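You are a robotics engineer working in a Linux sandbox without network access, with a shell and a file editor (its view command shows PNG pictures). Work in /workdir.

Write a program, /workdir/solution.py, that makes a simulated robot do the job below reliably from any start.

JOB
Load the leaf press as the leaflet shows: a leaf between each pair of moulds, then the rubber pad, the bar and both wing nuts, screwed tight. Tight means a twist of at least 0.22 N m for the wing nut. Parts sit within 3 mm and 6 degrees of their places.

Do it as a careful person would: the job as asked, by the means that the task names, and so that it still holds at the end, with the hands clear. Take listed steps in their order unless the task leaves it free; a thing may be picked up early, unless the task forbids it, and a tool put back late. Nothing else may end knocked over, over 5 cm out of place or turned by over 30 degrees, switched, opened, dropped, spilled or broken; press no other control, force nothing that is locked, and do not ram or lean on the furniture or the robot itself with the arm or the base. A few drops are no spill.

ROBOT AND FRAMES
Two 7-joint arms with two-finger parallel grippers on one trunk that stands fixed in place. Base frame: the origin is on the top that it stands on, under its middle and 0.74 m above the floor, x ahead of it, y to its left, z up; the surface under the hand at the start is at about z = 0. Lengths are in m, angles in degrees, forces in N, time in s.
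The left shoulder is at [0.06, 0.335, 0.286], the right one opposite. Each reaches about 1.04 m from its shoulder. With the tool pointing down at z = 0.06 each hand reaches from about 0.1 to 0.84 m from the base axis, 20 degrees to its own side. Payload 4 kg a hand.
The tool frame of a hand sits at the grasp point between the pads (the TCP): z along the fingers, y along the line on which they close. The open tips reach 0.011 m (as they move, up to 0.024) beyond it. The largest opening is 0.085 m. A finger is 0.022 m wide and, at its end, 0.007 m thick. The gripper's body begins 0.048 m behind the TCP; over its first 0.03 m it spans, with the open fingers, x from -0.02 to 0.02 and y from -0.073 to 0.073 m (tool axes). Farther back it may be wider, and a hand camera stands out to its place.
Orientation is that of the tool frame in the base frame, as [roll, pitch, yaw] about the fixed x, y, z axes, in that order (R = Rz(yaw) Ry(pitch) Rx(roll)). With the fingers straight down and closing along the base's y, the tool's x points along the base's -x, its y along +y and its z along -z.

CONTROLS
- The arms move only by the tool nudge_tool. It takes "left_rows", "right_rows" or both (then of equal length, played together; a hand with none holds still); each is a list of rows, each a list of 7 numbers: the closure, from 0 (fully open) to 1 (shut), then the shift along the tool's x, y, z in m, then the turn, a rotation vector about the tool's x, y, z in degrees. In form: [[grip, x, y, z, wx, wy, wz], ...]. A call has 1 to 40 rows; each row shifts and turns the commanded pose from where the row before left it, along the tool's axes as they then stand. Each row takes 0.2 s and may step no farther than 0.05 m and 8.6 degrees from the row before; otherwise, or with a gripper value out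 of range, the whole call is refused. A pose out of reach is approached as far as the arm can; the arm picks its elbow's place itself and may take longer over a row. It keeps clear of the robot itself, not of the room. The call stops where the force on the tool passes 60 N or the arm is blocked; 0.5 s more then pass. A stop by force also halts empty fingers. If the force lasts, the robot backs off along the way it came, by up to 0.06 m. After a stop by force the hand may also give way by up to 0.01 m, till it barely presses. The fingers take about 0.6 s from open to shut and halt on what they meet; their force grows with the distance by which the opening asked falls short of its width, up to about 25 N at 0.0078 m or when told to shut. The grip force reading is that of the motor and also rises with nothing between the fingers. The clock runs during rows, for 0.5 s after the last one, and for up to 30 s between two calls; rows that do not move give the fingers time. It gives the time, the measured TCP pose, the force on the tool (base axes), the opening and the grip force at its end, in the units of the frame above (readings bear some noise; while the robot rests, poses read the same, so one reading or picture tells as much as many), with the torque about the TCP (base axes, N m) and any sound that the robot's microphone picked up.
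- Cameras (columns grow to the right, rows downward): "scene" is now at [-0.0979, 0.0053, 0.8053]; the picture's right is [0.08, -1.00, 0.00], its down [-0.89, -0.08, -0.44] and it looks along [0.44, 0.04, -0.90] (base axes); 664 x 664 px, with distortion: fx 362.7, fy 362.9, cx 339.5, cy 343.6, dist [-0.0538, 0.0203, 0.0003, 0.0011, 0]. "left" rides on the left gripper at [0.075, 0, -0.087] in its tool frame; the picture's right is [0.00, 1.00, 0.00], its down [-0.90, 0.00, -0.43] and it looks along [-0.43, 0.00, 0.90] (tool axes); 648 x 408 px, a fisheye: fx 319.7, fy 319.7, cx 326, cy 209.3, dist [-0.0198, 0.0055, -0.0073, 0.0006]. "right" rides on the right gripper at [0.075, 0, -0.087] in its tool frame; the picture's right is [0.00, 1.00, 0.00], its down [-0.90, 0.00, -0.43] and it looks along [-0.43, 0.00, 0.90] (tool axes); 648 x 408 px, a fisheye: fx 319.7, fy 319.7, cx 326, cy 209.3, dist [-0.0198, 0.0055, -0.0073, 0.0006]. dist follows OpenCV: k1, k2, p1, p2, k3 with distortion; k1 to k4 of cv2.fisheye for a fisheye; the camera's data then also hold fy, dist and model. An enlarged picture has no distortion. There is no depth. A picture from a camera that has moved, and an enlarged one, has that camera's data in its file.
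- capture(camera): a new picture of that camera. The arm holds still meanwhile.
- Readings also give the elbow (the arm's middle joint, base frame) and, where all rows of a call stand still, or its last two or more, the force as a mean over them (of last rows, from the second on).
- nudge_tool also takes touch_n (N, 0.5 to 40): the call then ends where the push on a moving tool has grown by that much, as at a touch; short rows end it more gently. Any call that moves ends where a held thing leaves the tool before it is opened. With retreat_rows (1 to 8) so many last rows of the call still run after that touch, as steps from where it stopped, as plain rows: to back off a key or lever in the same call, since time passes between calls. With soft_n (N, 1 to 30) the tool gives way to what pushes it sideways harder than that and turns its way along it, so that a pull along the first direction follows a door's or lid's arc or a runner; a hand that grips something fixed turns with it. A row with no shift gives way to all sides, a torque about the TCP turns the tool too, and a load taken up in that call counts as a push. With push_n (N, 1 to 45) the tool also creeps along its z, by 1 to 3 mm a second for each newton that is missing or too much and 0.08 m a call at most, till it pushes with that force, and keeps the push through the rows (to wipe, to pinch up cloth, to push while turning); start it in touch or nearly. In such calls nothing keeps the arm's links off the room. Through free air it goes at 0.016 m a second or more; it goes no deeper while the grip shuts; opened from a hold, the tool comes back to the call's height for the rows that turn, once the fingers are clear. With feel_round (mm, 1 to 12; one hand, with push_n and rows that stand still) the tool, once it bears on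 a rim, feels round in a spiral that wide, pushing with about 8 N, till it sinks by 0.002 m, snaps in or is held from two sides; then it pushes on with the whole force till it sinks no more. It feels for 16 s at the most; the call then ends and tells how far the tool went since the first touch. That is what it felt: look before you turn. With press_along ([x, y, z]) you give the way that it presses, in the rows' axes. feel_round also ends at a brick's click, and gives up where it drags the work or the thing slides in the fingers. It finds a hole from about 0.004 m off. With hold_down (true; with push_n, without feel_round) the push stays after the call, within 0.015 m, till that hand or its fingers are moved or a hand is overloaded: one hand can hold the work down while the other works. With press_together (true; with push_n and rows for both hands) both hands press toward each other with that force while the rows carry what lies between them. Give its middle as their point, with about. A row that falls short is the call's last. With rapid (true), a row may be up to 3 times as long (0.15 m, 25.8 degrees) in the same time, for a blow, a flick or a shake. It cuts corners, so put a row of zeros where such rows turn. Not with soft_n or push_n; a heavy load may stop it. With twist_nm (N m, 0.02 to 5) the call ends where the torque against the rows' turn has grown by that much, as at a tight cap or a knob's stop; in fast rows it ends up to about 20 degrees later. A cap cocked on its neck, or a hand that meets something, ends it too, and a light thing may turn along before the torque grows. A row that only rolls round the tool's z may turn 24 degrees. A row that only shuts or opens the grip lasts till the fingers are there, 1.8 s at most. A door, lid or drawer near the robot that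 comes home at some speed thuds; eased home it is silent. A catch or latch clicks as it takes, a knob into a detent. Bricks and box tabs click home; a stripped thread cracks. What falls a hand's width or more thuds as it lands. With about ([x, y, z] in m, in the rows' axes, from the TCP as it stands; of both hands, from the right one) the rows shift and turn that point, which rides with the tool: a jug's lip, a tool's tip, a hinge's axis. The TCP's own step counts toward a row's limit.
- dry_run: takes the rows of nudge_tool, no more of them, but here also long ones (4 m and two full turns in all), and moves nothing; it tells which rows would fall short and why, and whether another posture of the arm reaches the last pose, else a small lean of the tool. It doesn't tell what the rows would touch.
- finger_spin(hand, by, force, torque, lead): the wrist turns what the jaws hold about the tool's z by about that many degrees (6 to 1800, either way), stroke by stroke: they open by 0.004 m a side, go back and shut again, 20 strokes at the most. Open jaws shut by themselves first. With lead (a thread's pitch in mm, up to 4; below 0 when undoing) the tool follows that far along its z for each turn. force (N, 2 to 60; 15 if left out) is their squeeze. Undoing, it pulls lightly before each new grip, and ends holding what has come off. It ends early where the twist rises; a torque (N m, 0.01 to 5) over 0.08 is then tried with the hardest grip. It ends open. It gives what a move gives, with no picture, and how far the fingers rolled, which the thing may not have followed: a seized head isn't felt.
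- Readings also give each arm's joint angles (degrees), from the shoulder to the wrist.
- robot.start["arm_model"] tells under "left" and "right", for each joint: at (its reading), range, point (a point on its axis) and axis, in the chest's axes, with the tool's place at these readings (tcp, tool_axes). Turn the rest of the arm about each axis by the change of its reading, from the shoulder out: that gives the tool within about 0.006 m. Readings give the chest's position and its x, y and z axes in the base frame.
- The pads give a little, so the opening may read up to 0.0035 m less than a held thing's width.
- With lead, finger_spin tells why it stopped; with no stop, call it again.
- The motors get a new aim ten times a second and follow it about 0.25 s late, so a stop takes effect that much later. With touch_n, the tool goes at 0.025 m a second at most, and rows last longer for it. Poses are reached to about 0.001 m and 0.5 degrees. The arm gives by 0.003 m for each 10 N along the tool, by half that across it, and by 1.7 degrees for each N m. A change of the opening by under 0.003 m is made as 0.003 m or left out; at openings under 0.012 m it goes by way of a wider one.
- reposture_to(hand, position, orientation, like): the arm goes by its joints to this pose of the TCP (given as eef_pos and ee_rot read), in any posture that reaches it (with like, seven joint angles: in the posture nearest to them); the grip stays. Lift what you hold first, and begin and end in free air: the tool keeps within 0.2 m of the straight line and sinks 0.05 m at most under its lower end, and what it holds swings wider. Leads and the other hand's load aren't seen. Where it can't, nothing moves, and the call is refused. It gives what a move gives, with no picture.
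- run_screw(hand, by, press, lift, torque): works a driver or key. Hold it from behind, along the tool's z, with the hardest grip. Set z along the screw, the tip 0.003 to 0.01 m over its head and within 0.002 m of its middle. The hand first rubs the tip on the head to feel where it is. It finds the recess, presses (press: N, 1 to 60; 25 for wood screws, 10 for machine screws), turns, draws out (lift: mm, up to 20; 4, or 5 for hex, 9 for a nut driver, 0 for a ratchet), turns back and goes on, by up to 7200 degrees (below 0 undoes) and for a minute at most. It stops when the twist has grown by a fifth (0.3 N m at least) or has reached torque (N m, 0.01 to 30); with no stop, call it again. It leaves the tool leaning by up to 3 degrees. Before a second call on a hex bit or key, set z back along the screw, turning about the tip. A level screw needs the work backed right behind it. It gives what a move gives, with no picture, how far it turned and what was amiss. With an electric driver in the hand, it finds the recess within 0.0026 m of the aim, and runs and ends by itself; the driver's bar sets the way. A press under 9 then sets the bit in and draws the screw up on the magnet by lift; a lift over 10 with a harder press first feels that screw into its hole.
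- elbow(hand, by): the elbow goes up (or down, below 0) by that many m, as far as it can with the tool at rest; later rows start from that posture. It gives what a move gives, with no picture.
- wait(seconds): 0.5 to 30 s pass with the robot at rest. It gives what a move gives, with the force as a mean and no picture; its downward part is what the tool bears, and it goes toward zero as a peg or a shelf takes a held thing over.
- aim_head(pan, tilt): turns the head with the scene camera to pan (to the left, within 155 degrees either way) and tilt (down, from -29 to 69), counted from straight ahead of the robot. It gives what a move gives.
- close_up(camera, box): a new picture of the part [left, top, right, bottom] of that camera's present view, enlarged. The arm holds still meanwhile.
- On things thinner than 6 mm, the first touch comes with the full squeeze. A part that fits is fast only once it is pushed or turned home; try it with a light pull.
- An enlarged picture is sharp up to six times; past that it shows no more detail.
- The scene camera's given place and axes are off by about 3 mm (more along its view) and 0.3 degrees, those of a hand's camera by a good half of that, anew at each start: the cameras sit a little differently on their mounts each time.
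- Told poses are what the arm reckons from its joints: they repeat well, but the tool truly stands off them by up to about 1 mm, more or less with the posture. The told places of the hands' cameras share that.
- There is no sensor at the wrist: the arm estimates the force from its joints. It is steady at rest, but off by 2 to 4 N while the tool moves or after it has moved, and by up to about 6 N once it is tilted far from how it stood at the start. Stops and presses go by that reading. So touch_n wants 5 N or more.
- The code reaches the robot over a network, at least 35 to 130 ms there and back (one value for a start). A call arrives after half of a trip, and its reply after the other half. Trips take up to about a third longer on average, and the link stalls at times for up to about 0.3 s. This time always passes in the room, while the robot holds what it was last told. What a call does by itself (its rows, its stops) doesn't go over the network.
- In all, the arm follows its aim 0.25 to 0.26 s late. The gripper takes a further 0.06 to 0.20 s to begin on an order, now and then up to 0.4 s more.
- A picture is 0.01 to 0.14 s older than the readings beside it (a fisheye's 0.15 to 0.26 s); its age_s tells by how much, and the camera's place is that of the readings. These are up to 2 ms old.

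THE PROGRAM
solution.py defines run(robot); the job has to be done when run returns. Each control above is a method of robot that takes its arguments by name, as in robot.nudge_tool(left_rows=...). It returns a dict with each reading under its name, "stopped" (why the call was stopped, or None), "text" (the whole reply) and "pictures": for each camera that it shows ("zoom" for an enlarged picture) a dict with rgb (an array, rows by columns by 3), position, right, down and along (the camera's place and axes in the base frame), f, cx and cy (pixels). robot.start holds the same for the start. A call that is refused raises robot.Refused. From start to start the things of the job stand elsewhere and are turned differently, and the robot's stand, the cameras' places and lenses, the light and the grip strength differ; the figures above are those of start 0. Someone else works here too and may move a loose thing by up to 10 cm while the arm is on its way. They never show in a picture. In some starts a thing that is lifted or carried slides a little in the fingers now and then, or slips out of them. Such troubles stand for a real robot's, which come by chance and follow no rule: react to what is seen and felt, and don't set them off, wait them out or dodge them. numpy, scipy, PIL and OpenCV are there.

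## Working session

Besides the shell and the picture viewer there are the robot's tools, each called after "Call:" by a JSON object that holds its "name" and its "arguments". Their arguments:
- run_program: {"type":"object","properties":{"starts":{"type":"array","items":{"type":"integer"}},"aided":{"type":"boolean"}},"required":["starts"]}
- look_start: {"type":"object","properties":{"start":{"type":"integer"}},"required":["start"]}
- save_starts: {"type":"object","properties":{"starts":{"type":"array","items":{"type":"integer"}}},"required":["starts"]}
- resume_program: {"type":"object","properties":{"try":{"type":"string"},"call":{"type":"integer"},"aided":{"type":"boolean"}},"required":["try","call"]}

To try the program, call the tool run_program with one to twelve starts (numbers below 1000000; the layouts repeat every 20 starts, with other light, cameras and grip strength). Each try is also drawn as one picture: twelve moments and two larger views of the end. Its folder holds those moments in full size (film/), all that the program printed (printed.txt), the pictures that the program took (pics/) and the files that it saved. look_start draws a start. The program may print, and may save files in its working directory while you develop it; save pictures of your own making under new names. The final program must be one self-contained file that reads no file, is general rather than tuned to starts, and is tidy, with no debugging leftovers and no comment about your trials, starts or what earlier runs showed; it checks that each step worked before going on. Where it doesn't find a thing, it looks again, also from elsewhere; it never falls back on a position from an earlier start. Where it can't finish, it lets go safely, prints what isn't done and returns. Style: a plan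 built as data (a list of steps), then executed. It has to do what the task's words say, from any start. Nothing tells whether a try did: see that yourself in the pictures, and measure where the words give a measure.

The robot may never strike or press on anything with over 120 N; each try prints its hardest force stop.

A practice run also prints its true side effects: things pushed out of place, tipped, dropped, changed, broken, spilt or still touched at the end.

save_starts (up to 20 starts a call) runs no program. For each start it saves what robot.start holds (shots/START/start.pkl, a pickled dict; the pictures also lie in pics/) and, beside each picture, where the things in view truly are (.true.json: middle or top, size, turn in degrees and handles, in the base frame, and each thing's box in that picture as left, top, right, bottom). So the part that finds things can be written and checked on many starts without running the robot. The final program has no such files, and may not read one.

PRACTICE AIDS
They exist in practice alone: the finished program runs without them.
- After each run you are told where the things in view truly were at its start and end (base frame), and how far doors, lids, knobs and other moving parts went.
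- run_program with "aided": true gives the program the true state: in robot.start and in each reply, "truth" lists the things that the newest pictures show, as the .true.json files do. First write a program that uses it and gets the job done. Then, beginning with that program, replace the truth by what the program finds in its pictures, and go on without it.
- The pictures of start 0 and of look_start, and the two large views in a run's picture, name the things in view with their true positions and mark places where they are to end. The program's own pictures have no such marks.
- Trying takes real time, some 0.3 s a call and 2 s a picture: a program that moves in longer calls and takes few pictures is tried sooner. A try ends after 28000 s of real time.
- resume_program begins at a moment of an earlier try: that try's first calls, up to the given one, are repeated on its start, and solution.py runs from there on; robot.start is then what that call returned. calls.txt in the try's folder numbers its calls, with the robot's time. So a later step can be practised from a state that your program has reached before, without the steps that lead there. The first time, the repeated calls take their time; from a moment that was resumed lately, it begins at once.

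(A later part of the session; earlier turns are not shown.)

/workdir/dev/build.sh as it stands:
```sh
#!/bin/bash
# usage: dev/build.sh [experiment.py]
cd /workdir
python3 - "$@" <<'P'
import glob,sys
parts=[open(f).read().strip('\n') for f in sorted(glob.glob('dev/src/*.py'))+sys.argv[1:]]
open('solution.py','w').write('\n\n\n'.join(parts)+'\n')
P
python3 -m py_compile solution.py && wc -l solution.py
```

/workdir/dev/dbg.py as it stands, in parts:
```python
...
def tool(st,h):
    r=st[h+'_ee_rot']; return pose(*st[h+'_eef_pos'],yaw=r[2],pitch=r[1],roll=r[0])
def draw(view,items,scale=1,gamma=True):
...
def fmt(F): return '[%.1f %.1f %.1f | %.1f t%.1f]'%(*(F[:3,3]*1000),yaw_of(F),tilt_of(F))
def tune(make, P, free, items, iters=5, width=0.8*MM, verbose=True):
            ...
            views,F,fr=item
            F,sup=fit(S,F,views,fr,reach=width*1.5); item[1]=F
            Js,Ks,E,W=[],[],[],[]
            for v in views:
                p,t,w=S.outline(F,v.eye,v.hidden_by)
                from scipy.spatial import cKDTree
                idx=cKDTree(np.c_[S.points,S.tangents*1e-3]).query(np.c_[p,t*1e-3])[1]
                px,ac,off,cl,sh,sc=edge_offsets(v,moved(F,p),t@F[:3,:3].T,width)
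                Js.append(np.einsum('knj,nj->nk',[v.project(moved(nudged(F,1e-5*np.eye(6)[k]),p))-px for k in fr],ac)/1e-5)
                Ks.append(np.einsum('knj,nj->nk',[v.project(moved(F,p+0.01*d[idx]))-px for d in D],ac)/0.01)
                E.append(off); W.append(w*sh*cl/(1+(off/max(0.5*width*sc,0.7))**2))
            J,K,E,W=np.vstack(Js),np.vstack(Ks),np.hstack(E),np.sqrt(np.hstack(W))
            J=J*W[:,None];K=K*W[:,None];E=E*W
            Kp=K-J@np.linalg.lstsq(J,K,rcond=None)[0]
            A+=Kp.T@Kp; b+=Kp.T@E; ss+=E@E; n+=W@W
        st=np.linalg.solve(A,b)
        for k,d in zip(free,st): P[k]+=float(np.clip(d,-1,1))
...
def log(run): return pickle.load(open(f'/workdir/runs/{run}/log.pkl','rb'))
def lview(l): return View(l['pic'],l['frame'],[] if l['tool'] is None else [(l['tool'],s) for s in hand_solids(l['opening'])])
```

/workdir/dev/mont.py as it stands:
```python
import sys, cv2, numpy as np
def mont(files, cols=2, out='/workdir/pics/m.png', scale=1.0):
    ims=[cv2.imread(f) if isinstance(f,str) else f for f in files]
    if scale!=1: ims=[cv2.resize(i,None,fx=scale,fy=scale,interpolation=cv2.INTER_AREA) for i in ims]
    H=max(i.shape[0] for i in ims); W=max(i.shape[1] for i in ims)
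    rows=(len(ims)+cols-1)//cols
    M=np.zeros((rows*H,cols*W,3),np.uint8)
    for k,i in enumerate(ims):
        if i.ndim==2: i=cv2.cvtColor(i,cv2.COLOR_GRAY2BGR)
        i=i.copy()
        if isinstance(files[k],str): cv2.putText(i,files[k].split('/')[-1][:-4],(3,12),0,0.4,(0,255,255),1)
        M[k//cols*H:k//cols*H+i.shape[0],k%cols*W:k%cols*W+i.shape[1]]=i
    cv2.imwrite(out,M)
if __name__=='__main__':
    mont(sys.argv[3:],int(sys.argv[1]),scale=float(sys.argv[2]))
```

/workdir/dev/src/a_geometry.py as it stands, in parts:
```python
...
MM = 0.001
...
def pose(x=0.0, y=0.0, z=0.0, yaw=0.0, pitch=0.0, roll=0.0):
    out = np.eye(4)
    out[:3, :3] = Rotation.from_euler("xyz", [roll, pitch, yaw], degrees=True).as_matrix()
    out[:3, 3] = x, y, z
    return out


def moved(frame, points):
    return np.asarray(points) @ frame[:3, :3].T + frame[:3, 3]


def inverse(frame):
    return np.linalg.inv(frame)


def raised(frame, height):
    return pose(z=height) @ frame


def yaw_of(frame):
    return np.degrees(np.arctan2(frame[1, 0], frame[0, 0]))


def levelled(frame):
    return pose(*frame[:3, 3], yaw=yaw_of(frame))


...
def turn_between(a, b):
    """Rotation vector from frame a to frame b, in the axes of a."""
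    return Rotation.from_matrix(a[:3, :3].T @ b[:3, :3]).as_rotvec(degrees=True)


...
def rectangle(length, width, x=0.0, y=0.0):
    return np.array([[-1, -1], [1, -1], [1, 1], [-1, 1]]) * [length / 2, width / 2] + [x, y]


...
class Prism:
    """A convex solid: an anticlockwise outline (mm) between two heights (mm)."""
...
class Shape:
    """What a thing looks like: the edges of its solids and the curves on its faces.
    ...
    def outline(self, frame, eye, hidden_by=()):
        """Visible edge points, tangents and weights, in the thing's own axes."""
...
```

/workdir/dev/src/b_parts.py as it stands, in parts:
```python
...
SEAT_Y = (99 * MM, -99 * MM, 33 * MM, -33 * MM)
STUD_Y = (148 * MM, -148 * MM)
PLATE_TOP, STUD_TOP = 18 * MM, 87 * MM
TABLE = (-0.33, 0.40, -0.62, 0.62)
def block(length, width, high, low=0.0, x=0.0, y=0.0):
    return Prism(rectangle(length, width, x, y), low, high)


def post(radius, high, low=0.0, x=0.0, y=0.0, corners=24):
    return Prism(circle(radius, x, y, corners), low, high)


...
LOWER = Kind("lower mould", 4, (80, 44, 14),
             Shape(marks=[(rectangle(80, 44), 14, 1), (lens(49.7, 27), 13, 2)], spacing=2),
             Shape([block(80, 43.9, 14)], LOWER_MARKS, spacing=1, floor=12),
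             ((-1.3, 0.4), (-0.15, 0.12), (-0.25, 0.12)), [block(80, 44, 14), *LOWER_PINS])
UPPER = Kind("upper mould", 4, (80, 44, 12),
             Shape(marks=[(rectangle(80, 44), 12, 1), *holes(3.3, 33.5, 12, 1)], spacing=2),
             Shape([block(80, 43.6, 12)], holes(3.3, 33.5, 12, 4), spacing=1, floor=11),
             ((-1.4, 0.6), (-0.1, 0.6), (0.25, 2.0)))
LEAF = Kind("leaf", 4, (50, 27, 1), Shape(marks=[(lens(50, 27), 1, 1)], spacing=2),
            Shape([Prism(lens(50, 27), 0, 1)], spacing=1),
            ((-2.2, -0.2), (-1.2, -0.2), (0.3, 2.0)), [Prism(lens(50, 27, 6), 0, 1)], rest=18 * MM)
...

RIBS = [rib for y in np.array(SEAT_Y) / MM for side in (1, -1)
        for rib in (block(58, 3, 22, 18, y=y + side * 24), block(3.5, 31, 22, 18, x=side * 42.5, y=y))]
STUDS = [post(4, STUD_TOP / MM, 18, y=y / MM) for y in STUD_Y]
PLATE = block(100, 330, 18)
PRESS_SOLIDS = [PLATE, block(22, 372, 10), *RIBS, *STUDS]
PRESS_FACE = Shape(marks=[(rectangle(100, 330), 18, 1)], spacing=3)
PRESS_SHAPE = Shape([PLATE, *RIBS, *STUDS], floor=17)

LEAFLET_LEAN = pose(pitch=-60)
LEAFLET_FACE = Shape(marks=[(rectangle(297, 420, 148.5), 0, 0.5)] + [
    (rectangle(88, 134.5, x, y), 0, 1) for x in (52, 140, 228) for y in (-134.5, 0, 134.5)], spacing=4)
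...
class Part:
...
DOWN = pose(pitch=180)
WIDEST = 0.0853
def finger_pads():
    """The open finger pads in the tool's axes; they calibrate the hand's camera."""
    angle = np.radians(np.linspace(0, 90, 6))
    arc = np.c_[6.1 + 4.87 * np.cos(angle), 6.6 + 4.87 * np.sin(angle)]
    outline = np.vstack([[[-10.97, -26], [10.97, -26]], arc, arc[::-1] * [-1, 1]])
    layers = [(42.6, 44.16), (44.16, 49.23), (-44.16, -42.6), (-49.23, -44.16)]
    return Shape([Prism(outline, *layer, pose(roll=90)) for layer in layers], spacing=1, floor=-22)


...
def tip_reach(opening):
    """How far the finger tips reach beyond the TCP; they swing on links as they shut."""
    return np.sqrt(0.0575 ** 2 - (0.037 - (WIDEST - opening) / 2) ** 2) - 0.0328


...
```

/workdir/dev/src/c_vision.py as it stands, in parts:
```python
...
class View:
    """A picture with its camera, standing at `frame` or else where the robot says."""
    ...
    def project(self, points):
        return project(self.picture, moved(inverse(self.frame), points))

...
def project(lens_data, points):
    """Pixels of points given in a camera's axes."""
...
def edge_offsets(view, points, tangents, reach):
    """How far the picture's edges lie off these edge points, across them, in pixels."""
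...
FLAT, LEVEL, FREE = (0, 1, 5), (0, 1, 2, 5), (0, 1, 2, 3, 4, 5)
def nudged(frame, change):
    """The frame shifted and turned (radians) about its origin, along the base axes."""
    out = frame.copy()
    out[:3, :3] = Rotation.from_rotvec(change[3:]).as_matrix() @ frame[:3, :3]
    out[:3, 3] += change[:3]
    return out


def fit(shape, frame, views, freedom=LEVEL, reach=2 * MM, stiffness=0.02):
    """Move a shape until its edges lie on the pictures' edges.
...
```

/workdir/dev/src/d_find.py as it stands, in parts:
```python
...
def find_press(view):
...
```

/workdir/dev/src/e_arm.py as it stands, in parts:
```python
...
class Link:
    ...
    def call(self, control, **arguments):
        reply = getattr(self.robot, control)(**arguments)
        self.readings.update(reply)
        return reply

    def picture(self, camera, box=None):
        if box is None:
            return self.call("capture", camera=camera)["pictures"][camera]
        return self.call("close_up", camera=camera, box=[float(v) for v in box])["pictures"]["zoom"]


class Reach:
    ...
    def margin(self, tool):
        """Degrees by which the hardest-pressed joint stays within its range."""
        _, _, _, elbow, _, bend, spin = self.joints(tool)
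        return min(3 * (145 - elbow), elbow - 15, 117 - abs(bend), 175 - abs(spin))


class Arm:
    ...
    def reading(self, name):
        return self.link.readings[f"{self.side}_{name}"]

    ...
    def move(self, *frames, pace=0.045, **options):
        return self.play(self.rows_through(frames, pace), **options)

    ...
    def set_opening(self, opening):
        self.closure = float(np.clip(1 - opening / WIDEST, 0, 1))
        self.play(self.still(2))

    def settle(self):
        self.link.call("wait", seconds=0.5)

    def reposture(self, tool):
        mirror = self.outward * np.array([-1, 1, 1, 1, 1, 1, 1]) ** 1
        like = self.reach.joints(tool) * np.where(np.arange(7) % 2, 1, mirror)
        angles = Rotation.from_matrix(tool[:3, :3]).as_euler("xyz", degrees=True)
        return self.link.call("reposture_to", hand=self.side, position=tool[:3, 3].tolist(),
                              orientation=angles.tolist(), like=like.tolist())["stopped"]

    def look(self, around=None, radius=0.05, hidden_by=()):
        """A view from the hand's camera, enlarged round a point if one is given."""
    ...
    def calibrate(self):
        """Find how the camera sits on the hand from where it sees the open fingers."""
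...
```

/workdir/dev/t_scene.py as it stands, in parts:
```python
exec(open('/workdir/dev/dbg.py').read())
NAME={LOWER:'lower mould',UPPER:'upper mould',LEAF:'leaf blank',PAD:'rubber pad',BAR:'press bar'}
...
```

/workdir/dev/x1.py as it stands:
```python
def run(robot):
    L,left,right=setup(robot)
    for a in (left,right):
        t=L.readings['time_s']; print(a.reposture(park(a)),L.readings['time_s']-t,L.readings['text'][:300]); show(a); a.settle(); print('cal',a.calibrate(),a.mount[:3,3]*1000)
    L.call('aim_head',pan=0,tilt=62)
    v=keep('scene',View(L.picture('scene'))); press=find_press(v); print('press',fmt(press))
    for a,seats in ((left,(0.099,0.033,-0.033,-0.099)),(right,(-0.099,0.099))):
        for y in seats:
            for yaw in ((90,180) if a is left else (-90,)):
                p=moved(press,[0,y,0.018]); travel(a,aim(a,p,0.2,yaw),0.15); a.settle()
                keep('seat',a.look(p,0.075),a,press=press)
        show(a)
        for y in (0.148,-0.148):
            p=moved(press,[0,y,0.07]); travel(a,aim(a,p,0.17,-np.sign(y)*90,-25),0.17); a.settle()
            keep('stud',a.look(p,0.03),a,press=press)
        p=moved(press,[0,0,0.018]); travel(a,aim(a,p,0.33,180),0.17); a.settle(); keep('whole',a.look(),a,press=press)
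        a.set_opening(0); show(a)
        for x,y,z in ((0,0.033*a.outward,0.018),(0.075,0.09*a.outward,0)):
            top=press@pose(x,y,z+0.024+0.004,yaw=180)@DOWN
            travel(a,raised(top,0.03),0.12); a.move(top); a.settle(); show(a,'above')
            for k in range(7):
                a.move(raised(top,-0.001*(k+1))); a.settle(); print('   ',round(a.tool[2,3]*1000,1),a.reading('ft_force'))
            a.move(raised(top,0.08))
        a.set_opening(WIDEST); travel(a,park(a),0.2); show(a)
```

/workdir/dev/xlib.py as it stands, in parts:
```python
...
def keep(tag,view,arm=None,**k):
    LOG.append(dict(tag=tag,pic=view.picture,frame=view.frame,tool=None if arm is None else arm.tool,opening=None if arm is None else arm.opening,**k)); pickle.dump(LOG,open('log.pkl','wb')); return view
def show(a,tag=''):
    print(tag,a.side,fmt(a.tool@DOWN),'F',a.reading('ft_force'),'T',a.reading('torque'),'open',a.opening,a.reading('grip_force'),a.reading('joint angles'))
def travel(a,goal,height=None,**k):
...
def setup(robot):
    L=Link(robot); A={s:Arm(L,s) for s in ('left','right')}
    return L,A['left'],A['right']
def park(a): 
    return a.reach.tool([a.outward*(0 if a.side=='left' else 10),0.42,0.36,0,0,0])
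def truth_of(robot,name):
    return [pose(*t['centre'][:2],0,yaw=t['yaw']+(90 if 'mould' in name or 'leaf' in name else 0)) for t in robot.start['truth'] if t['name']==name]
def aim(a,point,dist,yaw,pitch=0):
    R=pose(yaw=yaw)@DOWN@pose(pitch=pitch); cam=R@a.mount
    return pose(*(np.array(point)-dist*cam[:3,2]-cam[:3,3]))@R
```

View /workdir/pics/m.png

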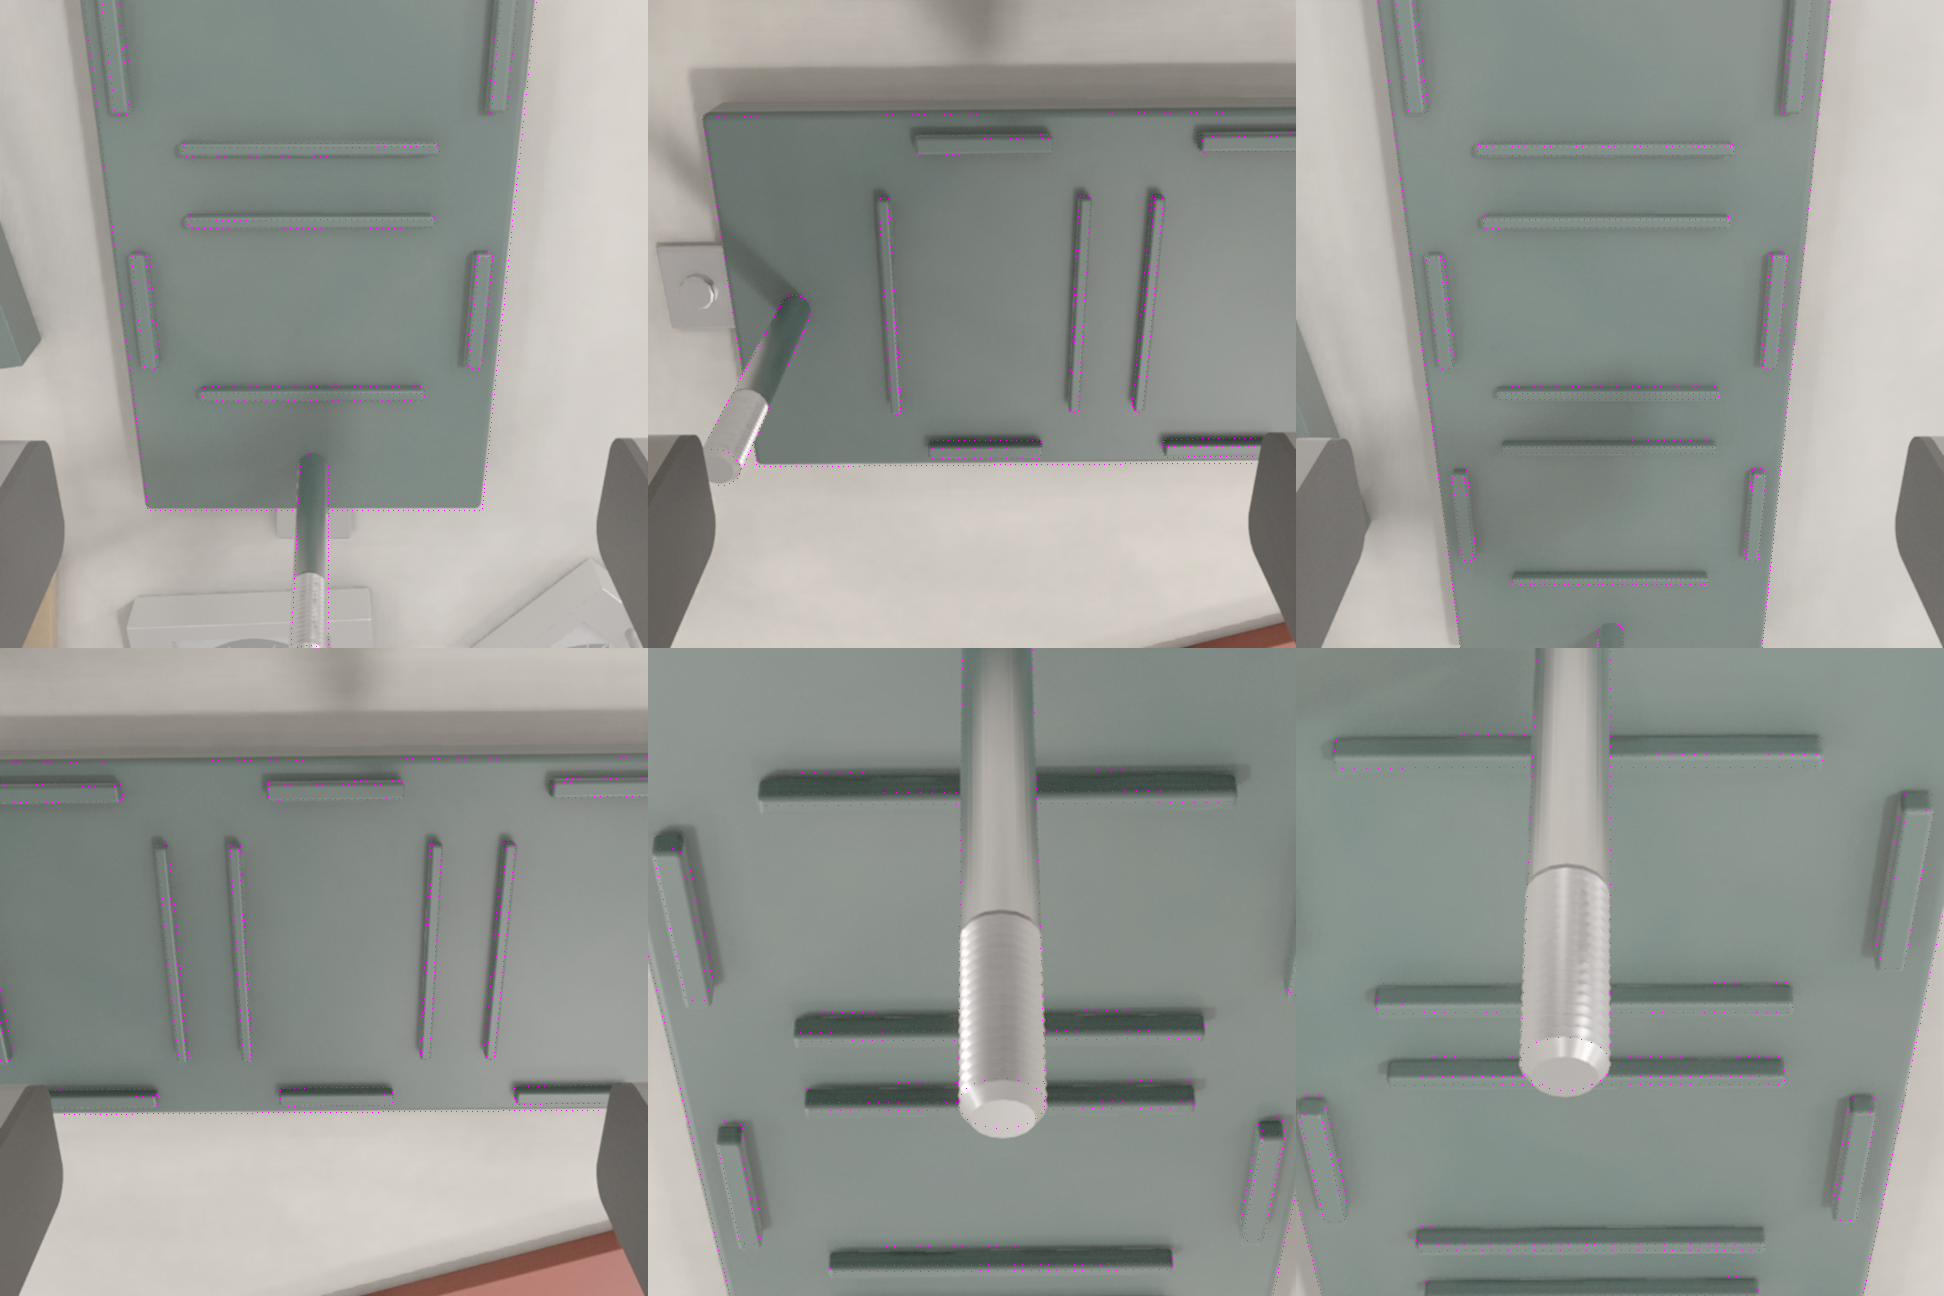

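```bash
cd /workdir && cat > /tmp/b.py <<'E'
exec(open('/workdir/dev/dbg.py').read())
def make(W=99.2,Ln=329.3,H=16,rh=3.8,s1=33,s2=99,so=24.2,st=2.1,sl=59.6,eo=42.9,et=3.5,el=31.2,sy=148,sh=84.5,sr=4):
    ribs=[r for y in (s2,-s2,s1,-s1) for side in (1,-1) for r in (block(sl,st,H+rh,H,y=y+side*so),block(et,el,H+rh,H,x=side*eo,y=y))]
    return Shape([block(W,Ln,H),*ribs,*[post(sr,sh,H,y=y) for y in (sy,-sy)]],floor=15)
S=make()
for r,F0 in (('006_start10',pose(0.338,0.025,0,0.2)),('006_start15',pose(0.3382,0.0742,0,0.1))):
    G=log(r)
    for idx in (range(1,12),range(12,17)):
      for nf in (3,6):
        F=F0.copy(); C=np.eye(4); tot=np.zeros(6)
        for width in np.geomspace(2.5*MM,0.4*MM,10):
            J,E,W=[],[],[]
            for i in idx:
                l=G[i]; T=l['tool']; v=lview(l); M=inverse(T)@l['frame']
                v.frame=T@C@M; v.eye=v.frame[:3,3]
                p,t,w=S.outline(F,v.eye,v.hidden_by); P=moved(F,p)
                px,ac,off,cl,sh,sc=edge_offsets(v,P,t@F[:3,:3].T,width)
                d=[v.project(moved(nudged(F,1e-5*np.eye(6)[k]),p))-px for k in FLAT]
                d+=[project(v.picture,moved(inverse(T@nudged(C,1e-5*np.eye(6)[k])@M),P))-px for k in range(nf)]
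                J.append(np.einsum('knj,nj->nk',d,ac)/1e-5/sc); E.append(off/sc); W.append(w*sh*cl/(1+(off/max(0.5*width*sc,0.7))**2))
            J,E,W=np.vstack(J),np.hstack(E),np.hstack(W)
            x=np.linalg.solve(J.T@(J*W[:,None])+1e-4*np.eye(3+nf),J.T@(W*E))
            F=nudged(F,np.eye(6)[:,FLAT]@x[:3]); c=np.zeros(6); c[:nf]=x[3:]; C=nudged(C,c); tot+=c
        print(r,idx,fmt(F),'mount shift',tot[:3]*1000,'rot',np.degrees(tot[3:]),'rms mm %.3f'%(1000*np.sqrt(W@E**2/W.sum())))
E
python3 /tmp/b.py
```

```text
006_start10 range(1, 12) [337.8 24.2 0.0 | 0.1 t0.0] mount shift [-0.29  0.12 -1.25] rot [0. 0. 0.] rms mm 0.334
006_start10 range(1, 12) [337.8 24.1 0.0 | 0.0 t0.0] mount shift [ 0.11 -0.14 -1.41] rot [-0.21 -0.14  0.19] rms mm 0.331
006_start10 range(12, 17) [337.9 24.7 0.0 | -0.1 t0.0] mount shift [-0.21  0.02 -2.15] rot [0. 0. 0.] rms mm 0.453
006_start10 range(12, 17) [337.7 24.4 0.0 | -0.1 t0.0] mount shift [ 1.   -0.42 -1.59] rot [-0.16 -0.39 -0.09] rms mm 0.427
006_start15 range(1, 12) [338.2 74.2 0.0 | 0.1 t0.0] mount shift [-0.12  0.04 -1.31] rot [0. 0. 0.] rms mm 0.315
006_start15 range(1, 12) [338.0 74.0 0.0 | 0.0 t0.0] mount shift [ 0.51 -0.2  -1.39] rot [-0.25 -0.22  0.25] rms mm 0.294
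006_start15 range(12, 17) [338.4 74.4 0.0 | 0.0 t0.0] mount shift [-0.29  0.19 -0.56] rot [0. 0. 0.] rms mm 0.392
006_start15 range(12, 17) [338.2 74.4 0.0 | 0.1 t0.0] mount shift [ 0.23 -0.37 -0.55] rot [-0.2  -0.22 -0.05] rms mm 0.384
```

```bash
cd /workdir && python3 - <<'E'
import re
f='dev/src/b_parts.py'; s=open(f).read()
s=s.replace("PLATE_TOP, STUD_TOP = 18 * MM, 87 * MM","PLATE_TOP, STUD_TOP = 16 * MM, 86 * MM")
a=s.index("RIBS = ["); b=s.index("LEAFLET_LEAN =")
s=s[:a]+'''RIBS = [rib for y in np.array(SEAT_Y) / MM for side in (1, -1)
        for rib in (block(59.6, 2.1, 19.8, 16, y=y + side * 24.2),
                    block(3.5, 31.2, 19.8, 16, x=side * 42.9, y=y))]
STUDS = [post(4, 84.5, 16, y=y / MM) for y in STUD_Y]
PLATE = block(99.2, 329.3, 16)
PRESS_SOLIDS = [PLATE, block(22, 372, 10), *RIBS, *STUDS]
PRESS_FACE = Shape(marks=[(rectangle(100, 330), 16, 1)], spacing=3)
PRESS_SHAPE = Shape([PLATE, *RIBS, *STUDS], floor=15)

'''+s[b:]
s=s.replace("arc = np.c_[6.1 + 4.87 * np.cos(angle), 6.6 + 4.87 * np.sin(angle)]","arc = np.c_[6.1 + 4.87 * np.cos(angle), 5.3 + 4.87 * np.sin(angle)]")
s=s.replace("[[-10.97, -26], [10.97, -26]]","[[-10.97, -27], [10.97, -27]]").replace("Prism(outline, *layer, pose(roll=90)) for layer in layers], spacing=1, floor=-22)","Prism(outline, *layer, pose(x=-0.2 * MM, roll=90)) for layer in layers], spacing=1, floor=-23)")
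open(f,'w').write(s)
E
cat >> dev/xlib.py <<'E'
def grip_tool(turn,width,tip,lean=0,offset=0):
    return pose(z=tip,yaw=turn)@pose(x=offset)@DOWN@pose(pitch=lean)@pose(z=-tip_reach(width))
def begin(robot,cal=True):
    L,left,right=setup(robot)
    for a in (left,right):
        a.reposture(park(a)); a.settle(); a.calibrate()
    L.call('aim_head',pan=0,tilt=62)
    press=find_press(View(L.picture('scene')))
    travel(left,aim(left,moved(press,[0,0,0.016]),0.3,180),0.17); left.settle(); v=left.look()
    for r in (10,5,2): press,sup=fit(PRESS_SHAPE,press,[v],FLAT,r*MM,0.001)
    print('press',fmt(press),sup)
    pickle.dump((left.mount,right.mount,press),open('state.pkl','wb'))
    return L,left,right,press
def lower_to(a,goal,below=0.002,tag=''):
    r=a.move(raised(goal,0.006),pace=0.005,touch_n=8)
    if r: print('early',r)
    else: r=a.move(raised(goal,-below),pace=0.001,touch_n=6)
    print(tag,'lowered',r,'dz %.1f'%((a.tool[2,3]-goal[2,3])*1000),(a.tool[:2,3]-goal[:2,3])*1000,a.reading('ft_force'))
    return r
def pick(a,kind,F,grip,width,gap,squeeze=0.012,hover=0.06):
    best=max((F@pose(yaw=f) for f in (0,180)),key=lambda G:a.reach.margin(G@grip)); F=best
    a.closure=max(0,1-(width+gap)/WIDEST)
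    travel(a,raised(F@grip,hover),0.14); a.settle()
    v=keep('hover',a.look(F[:3,3],0.06),a); F2,sup=fit(kind.shape,F,[v],FLAT,3*MM); print('hover fit',fmt(F2),fmt(inverse(F)@F2),'%.2f'%sup); F=F2
    a.move(raised(F@grip,0.03)); r=a.move(F@grip,pace=0.005,touch_n=8); show(a,'down %s'%r)
    a.set_opening(width-squeeze); show(a,'shut'); held=inverse(a.tool)@F
    a.move(raised(a.tool,0.03),pace=0.015); a.settle(); show(a,'lifted')
    return held
def in_hand(a,kind,held,v):
    F,sup=fit(kind.shape,a.tool@held,[v],FREE,2*MM); h=inverse(a.tool)@F; d=inverse(held)@h
    print('in hand',d[:3,3]*1000,turn_between(held,h),'%.2f'%sup); return h
E
cat > dev/x2.py <<'E'
def run(robot):
    L,left,right,press=begin(robot)
    lows=sorted(truth_of(robot,'lower mould'),key=lambda F:-F[0,3])
    seats=[]
    a=left
    for F,y,(turn,width) in zip(lows[:2],(0.099,0.033),((90,0.08),(0,0.044))):
        grip=grip_tool(turn,width,0.0055)
        held=pick(a,LOWER,F,grip,width,0.012)
        flip=max((0,180),key=lambda f:a.reach.margin(press@pose(0,y,0.016,f)@grip)); seat=pose(0,y,0.016,flip)
        travel(a,raised(press@seat@inverse(held),0.05),0.13); a.settle(); show(a,'over')
        v=keep('over',a.look(moved(a.tool,[0,0,0.03]),0.075),a); held=in_hand(a,LOWER,held,v)
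        v.hidden_by+=Part(LOWER,a.tool@held).solids+[s for S in seats for s in Part(LOWER,S).solids]
        P,sup=fit(PRESS_SHAPE,press,[v],FLAT,2*MM); print('press',fmt(inverse(press)@P),sup)
        goal=P@seat@inverse(held); a.move(raised(goal,0.015)); lower_to(a,goal)
        a.set_opening(width+0.006); a.move(raised(a.tool,0.06),pace=0.02); a.settle()
        v=keep('after',a.look(moved(press,[0,y,0.03]),0.07),a); G,sup=fit(LOWER.shape,P@seat,[v],FREE); print('placed',fmt(inverse(P@seat)@G),sup); seats.append(levelled(G))
    leaves=truth_of(robot,'leaf blank')
    for F,S,roll,squeeze in zip(leaves[2:],seats,(6,0),(0.002,0.012)):
        F=raised(F,0.018); grip=grip_tool(0,0.027,-0.002)
        held=pick(a,LEAF,F,grip,0.027,0.012,squeeze)
        v=keep('leaf',a.look(moved(a.tool,[0,0,0.02]),0.04),a); held=in_hand(a,LEAF,held,v)
        flip=max((0,180),key=lambda f:a.reach.margin(S@pose(yaw=f)@grip))
        T=pose(*moved(S,[0,0,0.014+0.003+0.0145*np.sin(np.radians(roll))]),roll=roll)@pose(yaw=yaw_of(S)+flip); goal=T@inverse(held)
        travel(a,raised(goal,0.04),0.13); a.settle(); v=keep('over',a.look(moved(a.tool,[0,0,0.03]),0.06),a); held=in_hand(a,LEAF,held,v)
        r=a.move(goal,pace=0.004,touch_n=6); show(a,'down %s'%r)
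        a.set_opening(0.032); a.move(raised(a.tool,0.06),pace=0.02); a.settle()
        v=keep('after',a.look(moved(S,[0,0,0.014]),0.05),a); G,sup=fit(LEAF.shape,raised(S,0.0125),[v],LEVEL); print('leaf placed',fmt(inverse(S)@G),sup)
    a.closure=0; travel(a,park(a),0.2)
    a=right
    ups=sorted(truth_of(robot,'upper mould'),key=lambda F:-F[0,3])
    for F,S,(turn,width) in zip(ups[:2],seats,((90,0.08),(0,0.044))):
        grip=grip_tool(turn,width,0.003)
        held=pick(a,UPPER,F,grip,width,0.012)
        flip=max((0,180),key=lambda f:a.reach.margin(S@pose(yaw=f)@grip)); S=S@pose(yaw=flip)
        travel(a,raised(S@inverse(held),0.07),0.14); a.settle(); show(a,'over')
        v=keep('over',a.look(moved(a.tool,[0,0,0.03]),0.075),a); held=in_hand(a,UPPER,held,v)
        v.hidden_by+=Part(UPPER,a.tool@held).solids
        P,sup=fit(LOWER.shape,S,[v],FLAT,2*MM); print('lower',fmt(inverse(S)@P),sup)
        goal=raised(P,0.014)@inverse(held); a.move(raised(goal,0.02)); lower_to(a,goal)
        a.set_opening(width+0.006); a.move(raised(a.tool,0.06),pace=0.02); a.settle()
        v=keep('after',a.look(moved(S,[0,0,0.02]),0.07),a); G,sup=fit(UPPER.shape,raised(P,0.014),[v],FREE); print('placed',fmt(inverse(P)@G),sup)
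    a.closure=0; travel(a,park(a),0.2)
E
dev/build.sh dev/xlib.py dev/x2.py
```

```text
850 solution.py
```

Call:
{"name": "run_program", "arguments": {"starts": [10], "aided": true}}

```text
start 10: the program ran to its end; ended at 179 s after 119 calls; force stops 0; side effects: none; picture: runs/007_start10/film.png
truly, at the start (base frame, m): lower mould middle [0.256, 0.266, 0.011], turned -41.0 degrees; leaf blank middle [0.478, 0.403, 0.019], turned -97.0 degrees; upper mould middle [0.276, -0.211, 0.006], turned -118.0 degrees; lower mould middle [0.17, 0.364, 0.011], turned -89.0 degrees; leaf blank middle [0.471, 0.348, 0.019], turned -97.0 degrees; upper mould middle [0.263, -0.345, 0.006], turned -115.0 degrees; lower mould middle [0.358, 0.258, 0.011], turned -87.0 degrees; leaf blank middle [0.463, 0.292, 0.019], turned -97.0 degrees; upper mould middle [0.38, -0.226, 0.006], turned -86.0 degrees; lower mould middle [0.346, 0.369, 0.011], turned -77.0 degrees; leaf blank middle [0.456, 0.236, 0.019], turned -97.0 degrees; upper mould middle [0.347, -0.357, 0.006], turned 1.0 degrees; rubber pad middle [0.186, 0.024, 0.005], turned -71.0 degrees; press bar middle [0.46, -0.02, 0.008], turned -81.0 degrees; wing nut middle [0.461, -0.247, 0.01], turned -57.0 degrees; wing nut middle [0.542, -0.303, 0.012], turned 3.0 degrees
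truly, at the end (base frame, m): lower mould middle [0.256, 0.266, 0.011], turned -41.0 degrees; leaf blank middle [0.478, 0.403, 0.019], turned -97.0 degrees; upper mould middle [0.276, -0.211, 0.006], turned -118.0 degrees; lower mould middle [0.17, 0.364, 0.011], turned -89.0 degrees; leaf blank middle [0.471, 0.348, 0.019], turned -97.0 degrees; upper mould middle [0.263, -0.345, 0.006], turned -115.0 degrees; lower mould middle [0.338, 0.123, 0.027], turned -90.0 degrees; leaf blank middle [0.464, 0.293, 0.019], turned -98.0 degrees; upper mould middle [0.338, 0.124, 0.036], turned -90.0 degrees; lower mould middle [0.339, 0.057, 0.027], turned -90.0 degrees; leaf blank middle [0.34, 0.056, 0.029], turned -91.0 degrees; upper mould middle [0.339, 0.057, 0.036], turned 89.0 degrees; rubber pad middle [0.186, 0.024, 0.005], turned -71.0 degrees; press bar middle [0.46, -0.02, 0.008], turned -81.0 degrees; wing nut middle [0.461, -0.247, 0.01], turned -57.0 degrees; wing nut middle [0.542, -0.303, 0.012], turned 3.0 degrees
.7 0.0 | -0.4 t0.0] 0.96
down None left [455.4 236.6 40.1 | 172.6 t0.1] F [0.0, -0.7, 1.7] T [0.28, 0.05, 0.0] open 0.0384 0.1 [10.6, 36.9, -3.5, 113.6, 4.2, 29.7, -9.7]
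shut left [455.5 236.7 40.6 | 172.6 t0.1] F [0.0, -0.6, 2.5] T [0.3, 0.07, 0.0] open 0.0267 21.5 [10.6, 36.8, -3.5, 113.6, 4.2, 29.8, -9.7]
lifted left [455.7 236.6 70.3 | 172.6 t0.1] F [0.6, -0.7, 0.2] T [0.29, 0.18, -0.13] open 0.0267 21.9 [10.2, 33.1, -4.0, 112.4, 3.8, 34.6, -9.3]
in hand [0.8  0.02 0.01] [-0.34 -0.03  0.33] 0.97
in hand [ 0.02 -0.01 -0.35] [ 0.01 -0.71 -0.03] 0.98
down None left [338.9 56.2 54.5 | 179.6 t0.4] F [0.7, -0.9, 1.9] T [0.24, 0.22, 0.12] open 0.0267 22.5 [41.1, 33.9, -3.8, 116.0, 3.3, 30.3, -46.8]
leaf placed [-2.4 0.4 15.9 | -1.1 t0.0] 0.9712123285522589
hover fit [380.0 -226.1 0.0 | -176.0 t0.0] [0.0 0.1 0.0 | -0.0 t0.0] 0.95
down None right [380.2 -225.5 16.4 | -85.9 t0.1] F [-0.8, 0.6, 0.7] T [-0.03, -0.16, 0.26] open 0.0853 0.0 [9.8, 36.6, -11.0, 127.2, 21.8, 17.9, 54.6]
shut right [379.9 -225.6 16.2 | -86.0 t0.1] F [-1.4, 1.0, 3.3] T [0.08, 0.08, 0.26] open 0.08 21.9 [9.8, 36.6, -10.9, 127.3, 21.8, 17.7, 54.5]
lifted right [379.9 -226.0 46.1 | -85.9 t0.1] F [-2.1, 1.1, -3.8] T [-0.13, -0.34, 0.0] open 0.08 22.1 [6.9, 32.2, -14.7, 126.3, 19.8, 23.6, 56.4]
over right [339.2 123.7 102.7 | -89.7 t0.1] F [-0.3, 0.1, -2.7] T [0.05, -0.04, 0.11] open 0.08 22.2 [47.0, 43.6, -19.5, 84.4, 16.4, 54.7, 19.3]
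in hand [0.04 0.18 0.44] [-0.35  0.02 -0.06] 0.95
lower [0.4 0.3 0.0 | -0.4 t0.0] 0.9396320877083335
 lowered None dz 0.1 [-0.42  0.85] [-2.0, -0.8, 3.2]
placed [0.6 -1.5 14.4 | -0.4 t0.8] 0.9696348156790362
hover fit [346.6 -356.6 0.0 | 91.0 t0.0] [0.5 0.4 0.0 | -0.0 t0.0] 0.98
down None right [346.9 -355.9 25.2 | 90.6 t0.1] F [-0.2, 0.3, 1.8] T [0.0, -0.14, 0.25] open 0.0564 0.0 [3.4, 32.2, 11.9, 136.5, -28.9, 13.4, -54.5]
shut right [346.9 -355.8 26.1 | 90.6 t0.1] F [-0.7, 0.9, 1.5] T [0.07, -0.25, 0.16] open 0.044 21.9 [3.6, 32.0, 12.1, 136.5, -28.8, 13.6, -54.6]
lifted right [346.6 -356.7 55.6 | 90.6 t0.1] F [-1.2, 0.8, -2.8] T [-0.08, -0.23, -0.01] open 0.044 22.0 [8.7, 26.8, 18.8, 135.5, -24.8, 20.6, -57.8]
over right [336.8 57.7 112.3 | 179.9 t0.4] F [-1.5, 0.2, -2.1] T [0.08, -0.21, 0.17] open 0.044 22.3 [54.5, 34.8, 0.4, 97.0, -0.5, 47.8, -53.9]
in hand [ 0.22 -0.47  0.68] [0.09 0.43 0.09] 0.93
lower [-0.1 -0.3 0.0 | -0.8 t0.0] 0.8966767380874316
 lowered None dz 0.7 [0.37 0.48] [-0.8, 0.1, 3.0]
placed [-0.7 -0.1 14.9 | -0.1 t0.7] 0.9817232324368246
```

```bash
cd /workdir && head -32 runs/007_start10/printed.txt | cut -c1-200; cat > /tmp/b.py <<'E'
exec(open('/workdir/dev/dbg.py').read())
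G=log('007_start10'); print([l['tag'] for l in G])
mont([draw(lview(G[i]),[]) for i in (1,2,4,6,7,8,10,11,13,15,16,18)],4,scale=0.7)
E
python3 /tmp/b.py
```

```text
press [337.9 24.4 0.0 | 0.2 t0.0] 0.6564480255398422
hover fit [358.6 258.7 0.0 | 3.1 t0.0] [0.6 0.7 0.0 | 0.1 t0.0] 0.90
down None left [359.5 258.4 19.8 | 93.4 t0.1] F [0.3, -0.4, 0.2] T [0.17, 0.16, 0.01] open 0.0853 0.0 [4.5, 34.7, -11.5, 132.4, 26.5, 14.7, 46.9]
shut left [359.5 258.5 19.7 | 93.4 t0.2] F [0.3, 0.0, 0.4] T [0.1, 0.17, -0.02] open 0.08 22.2 [4.6, 34.7, -11.4, 132.4, 26.5, 14.7, 46.9]
lifted left [359.1 258.6 49.3 | 93.4 t0.2] F [0.8, -0.3, -2.6] T [0.28, 0.19, 0.01] open 0.08 21.4 [0.5, 30.0, -16.7, 131.4, 23.7, 21.1, 49.3]
over left [338.9 123.3 85.6 | 90.6 t0.1] F [1.5, -0.3, -2.2] T [0.0, 0.32, 0.01] open 0.08 21.6 [18.0, 28.6, -24.4, 122.1, 21.0, 33.3, 31.9]
in hand [ 1.05  0.09 -0.04] [ 0.4  -0.1   0.24] 0.94
press [0.6 -0.2 0.0 | 0.0 t0.0] 0.7521610768579005
 lowered None dz -0.1 [ 0.4  -0.01] [0.0, 0.1, 3.2]
placed [0.6 -0.5 0.4 | 0.3 t0.2] 0.958799151090405
hover fit [345.6 368.8 0.0 | -167.3 t0.0] [0.4 0.1 0.0 | -0.3 t0.0] 0.90
down None left [345.2 368.9 27.8 | -167.4 t0.2] F [1.1, 0.3, 1.0] T [-0.08, 0.36, 0.02] open 0.0564 0.0 [-7.5, 31.6, 0.4, 136.0, -0.1, 12.5, -4.6]
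shut left [345.5 368.9 28.0 | -167.4 t0.2] F [0.0, -0.4, 1.5] T [-0.01, 0.25, 0.0] open 0.044 22.1 [-7.5, 31.6, 0.4, 135.9, -0.1, 12.5, -4.6]
lifted left [345.1 369.2 58.0 | -167.4 t0.2] F [0.4, -0.7, -3.3] T [0.11, 0.26, -0.15] open 0.044 21.8 [-7.5, 25.9, 0.5, 134.7, -0.1, 19.4, -4.6]
over left [338.0 57.2 94.9 | -179.9 t0.2] F [0.5, 1.1, -1.3] T [-0.09, 0.24, -0.07] open 0.044 21.2 [39.6, 28.8, -6.5, 114.3, 5.5, 37.2, -49.8]
in hand [ 1.15 -0.37  0.29] [-0.13 -0.1   0.07] 0.90
press [0.4 -0.3 0.0 | 0.1 t0.0] 0.7707546350911773
 lowered stopped in row 9 (left hand): the force on the tool changed by as much as was asked; the commanded pose now lies on the row's line, as far along as the tool got dz -0.0 [-0.02 -0.2 ] [1.2, 0.
placed [-0.1 0.0 -0.0 | -0.1 t0.5] 0.9112799918456044
hover fit [463.0 292.2 18.0 | 172.6 t0.0] [0.1 -0.1 0.0 | -0.4 t0.0] 0.95
down None left [463.1 291.8 40.4 | 172.5 t0.1] F [0.6, -0.7, 0.0] T [0.15, 0.23, 0.06] open 0.0384 0.0 [2.2, 36.7, -4.3, 114.0, 5.1, 29.4, -2.6]
shut left [463.8 291.8 41.9 | 172.5 t0.1] F [-0.2, -1.0, 3.6] T [0.01, 0.22, 0.04] open 0.0251 0.9 [2.0, 36.7, -4.4, 113.6, 5.1, 30.0, -2.4]
lifted left [464.1 292.0 70.4 | 172.5 t0.2] F [1.0, -0.2, -0.6] T [-0.01, 0.31, -0.06] open 0.0245 0.1 [1.6, 33.2, -4.9, 112.4, 4.6, 34.8, -2.0]
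in hand [-4.01 -0.01  8.21] [ 7.87  2.74 -2.36] 0.15
in hand [-1.88  1.85  4.4 ] [-10.67  -0.84   5.09] 0.29
down stopped in row 10 (left hand): the force on the tool changed by as much as was asked; the commanded pose now lies on the row's line, as far along as the tool got left [336.0 119.2 57.2 | -176.9 t
leaf placed [-0.8 -0.2 10.2 | -0.3 t0.0] 0.9789451503087568
hover fit [456.0 236.7 18.0 | 172.6 t0.0] [0.1 -0.7 0.0 | -0.4 t0.0] 0.96
down None left [455.4 236.6 40.1 | 172.6 t0.1] F [0.0, -0.7, 1.7] T [0.28, 0.05, 0.0] open 0.0384 0.1 [10.6, 36.9, -3.5, 113.6, 4.2, 29.7, -9.7]
shut left [455.5 236.7 40.6 | 172.6 t0.1] F [0.0, -0.6, 2.5] T [0.3, 0.07, 0.0] open 0.0267 21.5 [10.6, 36.8, -3.5, 113.6, 4.2, 29.8, -9.7]
lifted left [455.7 236.6 70.3 | 172.6 t0.1] F [0.6, -0.7, 0.2] T [0.29, 0.18, -0.13] open 0.0267 21.9 [10.2, 33.1, -4.0, 112.4, 3.8, 34.6, -9.3]
in hand [0.8  0.02 0.01] [-0.34 -0.03  0.33] 0.97
['hover', 'over', 'after', 'hover', 'over', 'after', 'hover', 'leaf', 'over', 'after', 'hover', 'leaf', 'over', 'after', 'hover', 'over', 'after', 'hover', 'over', 'after']
```

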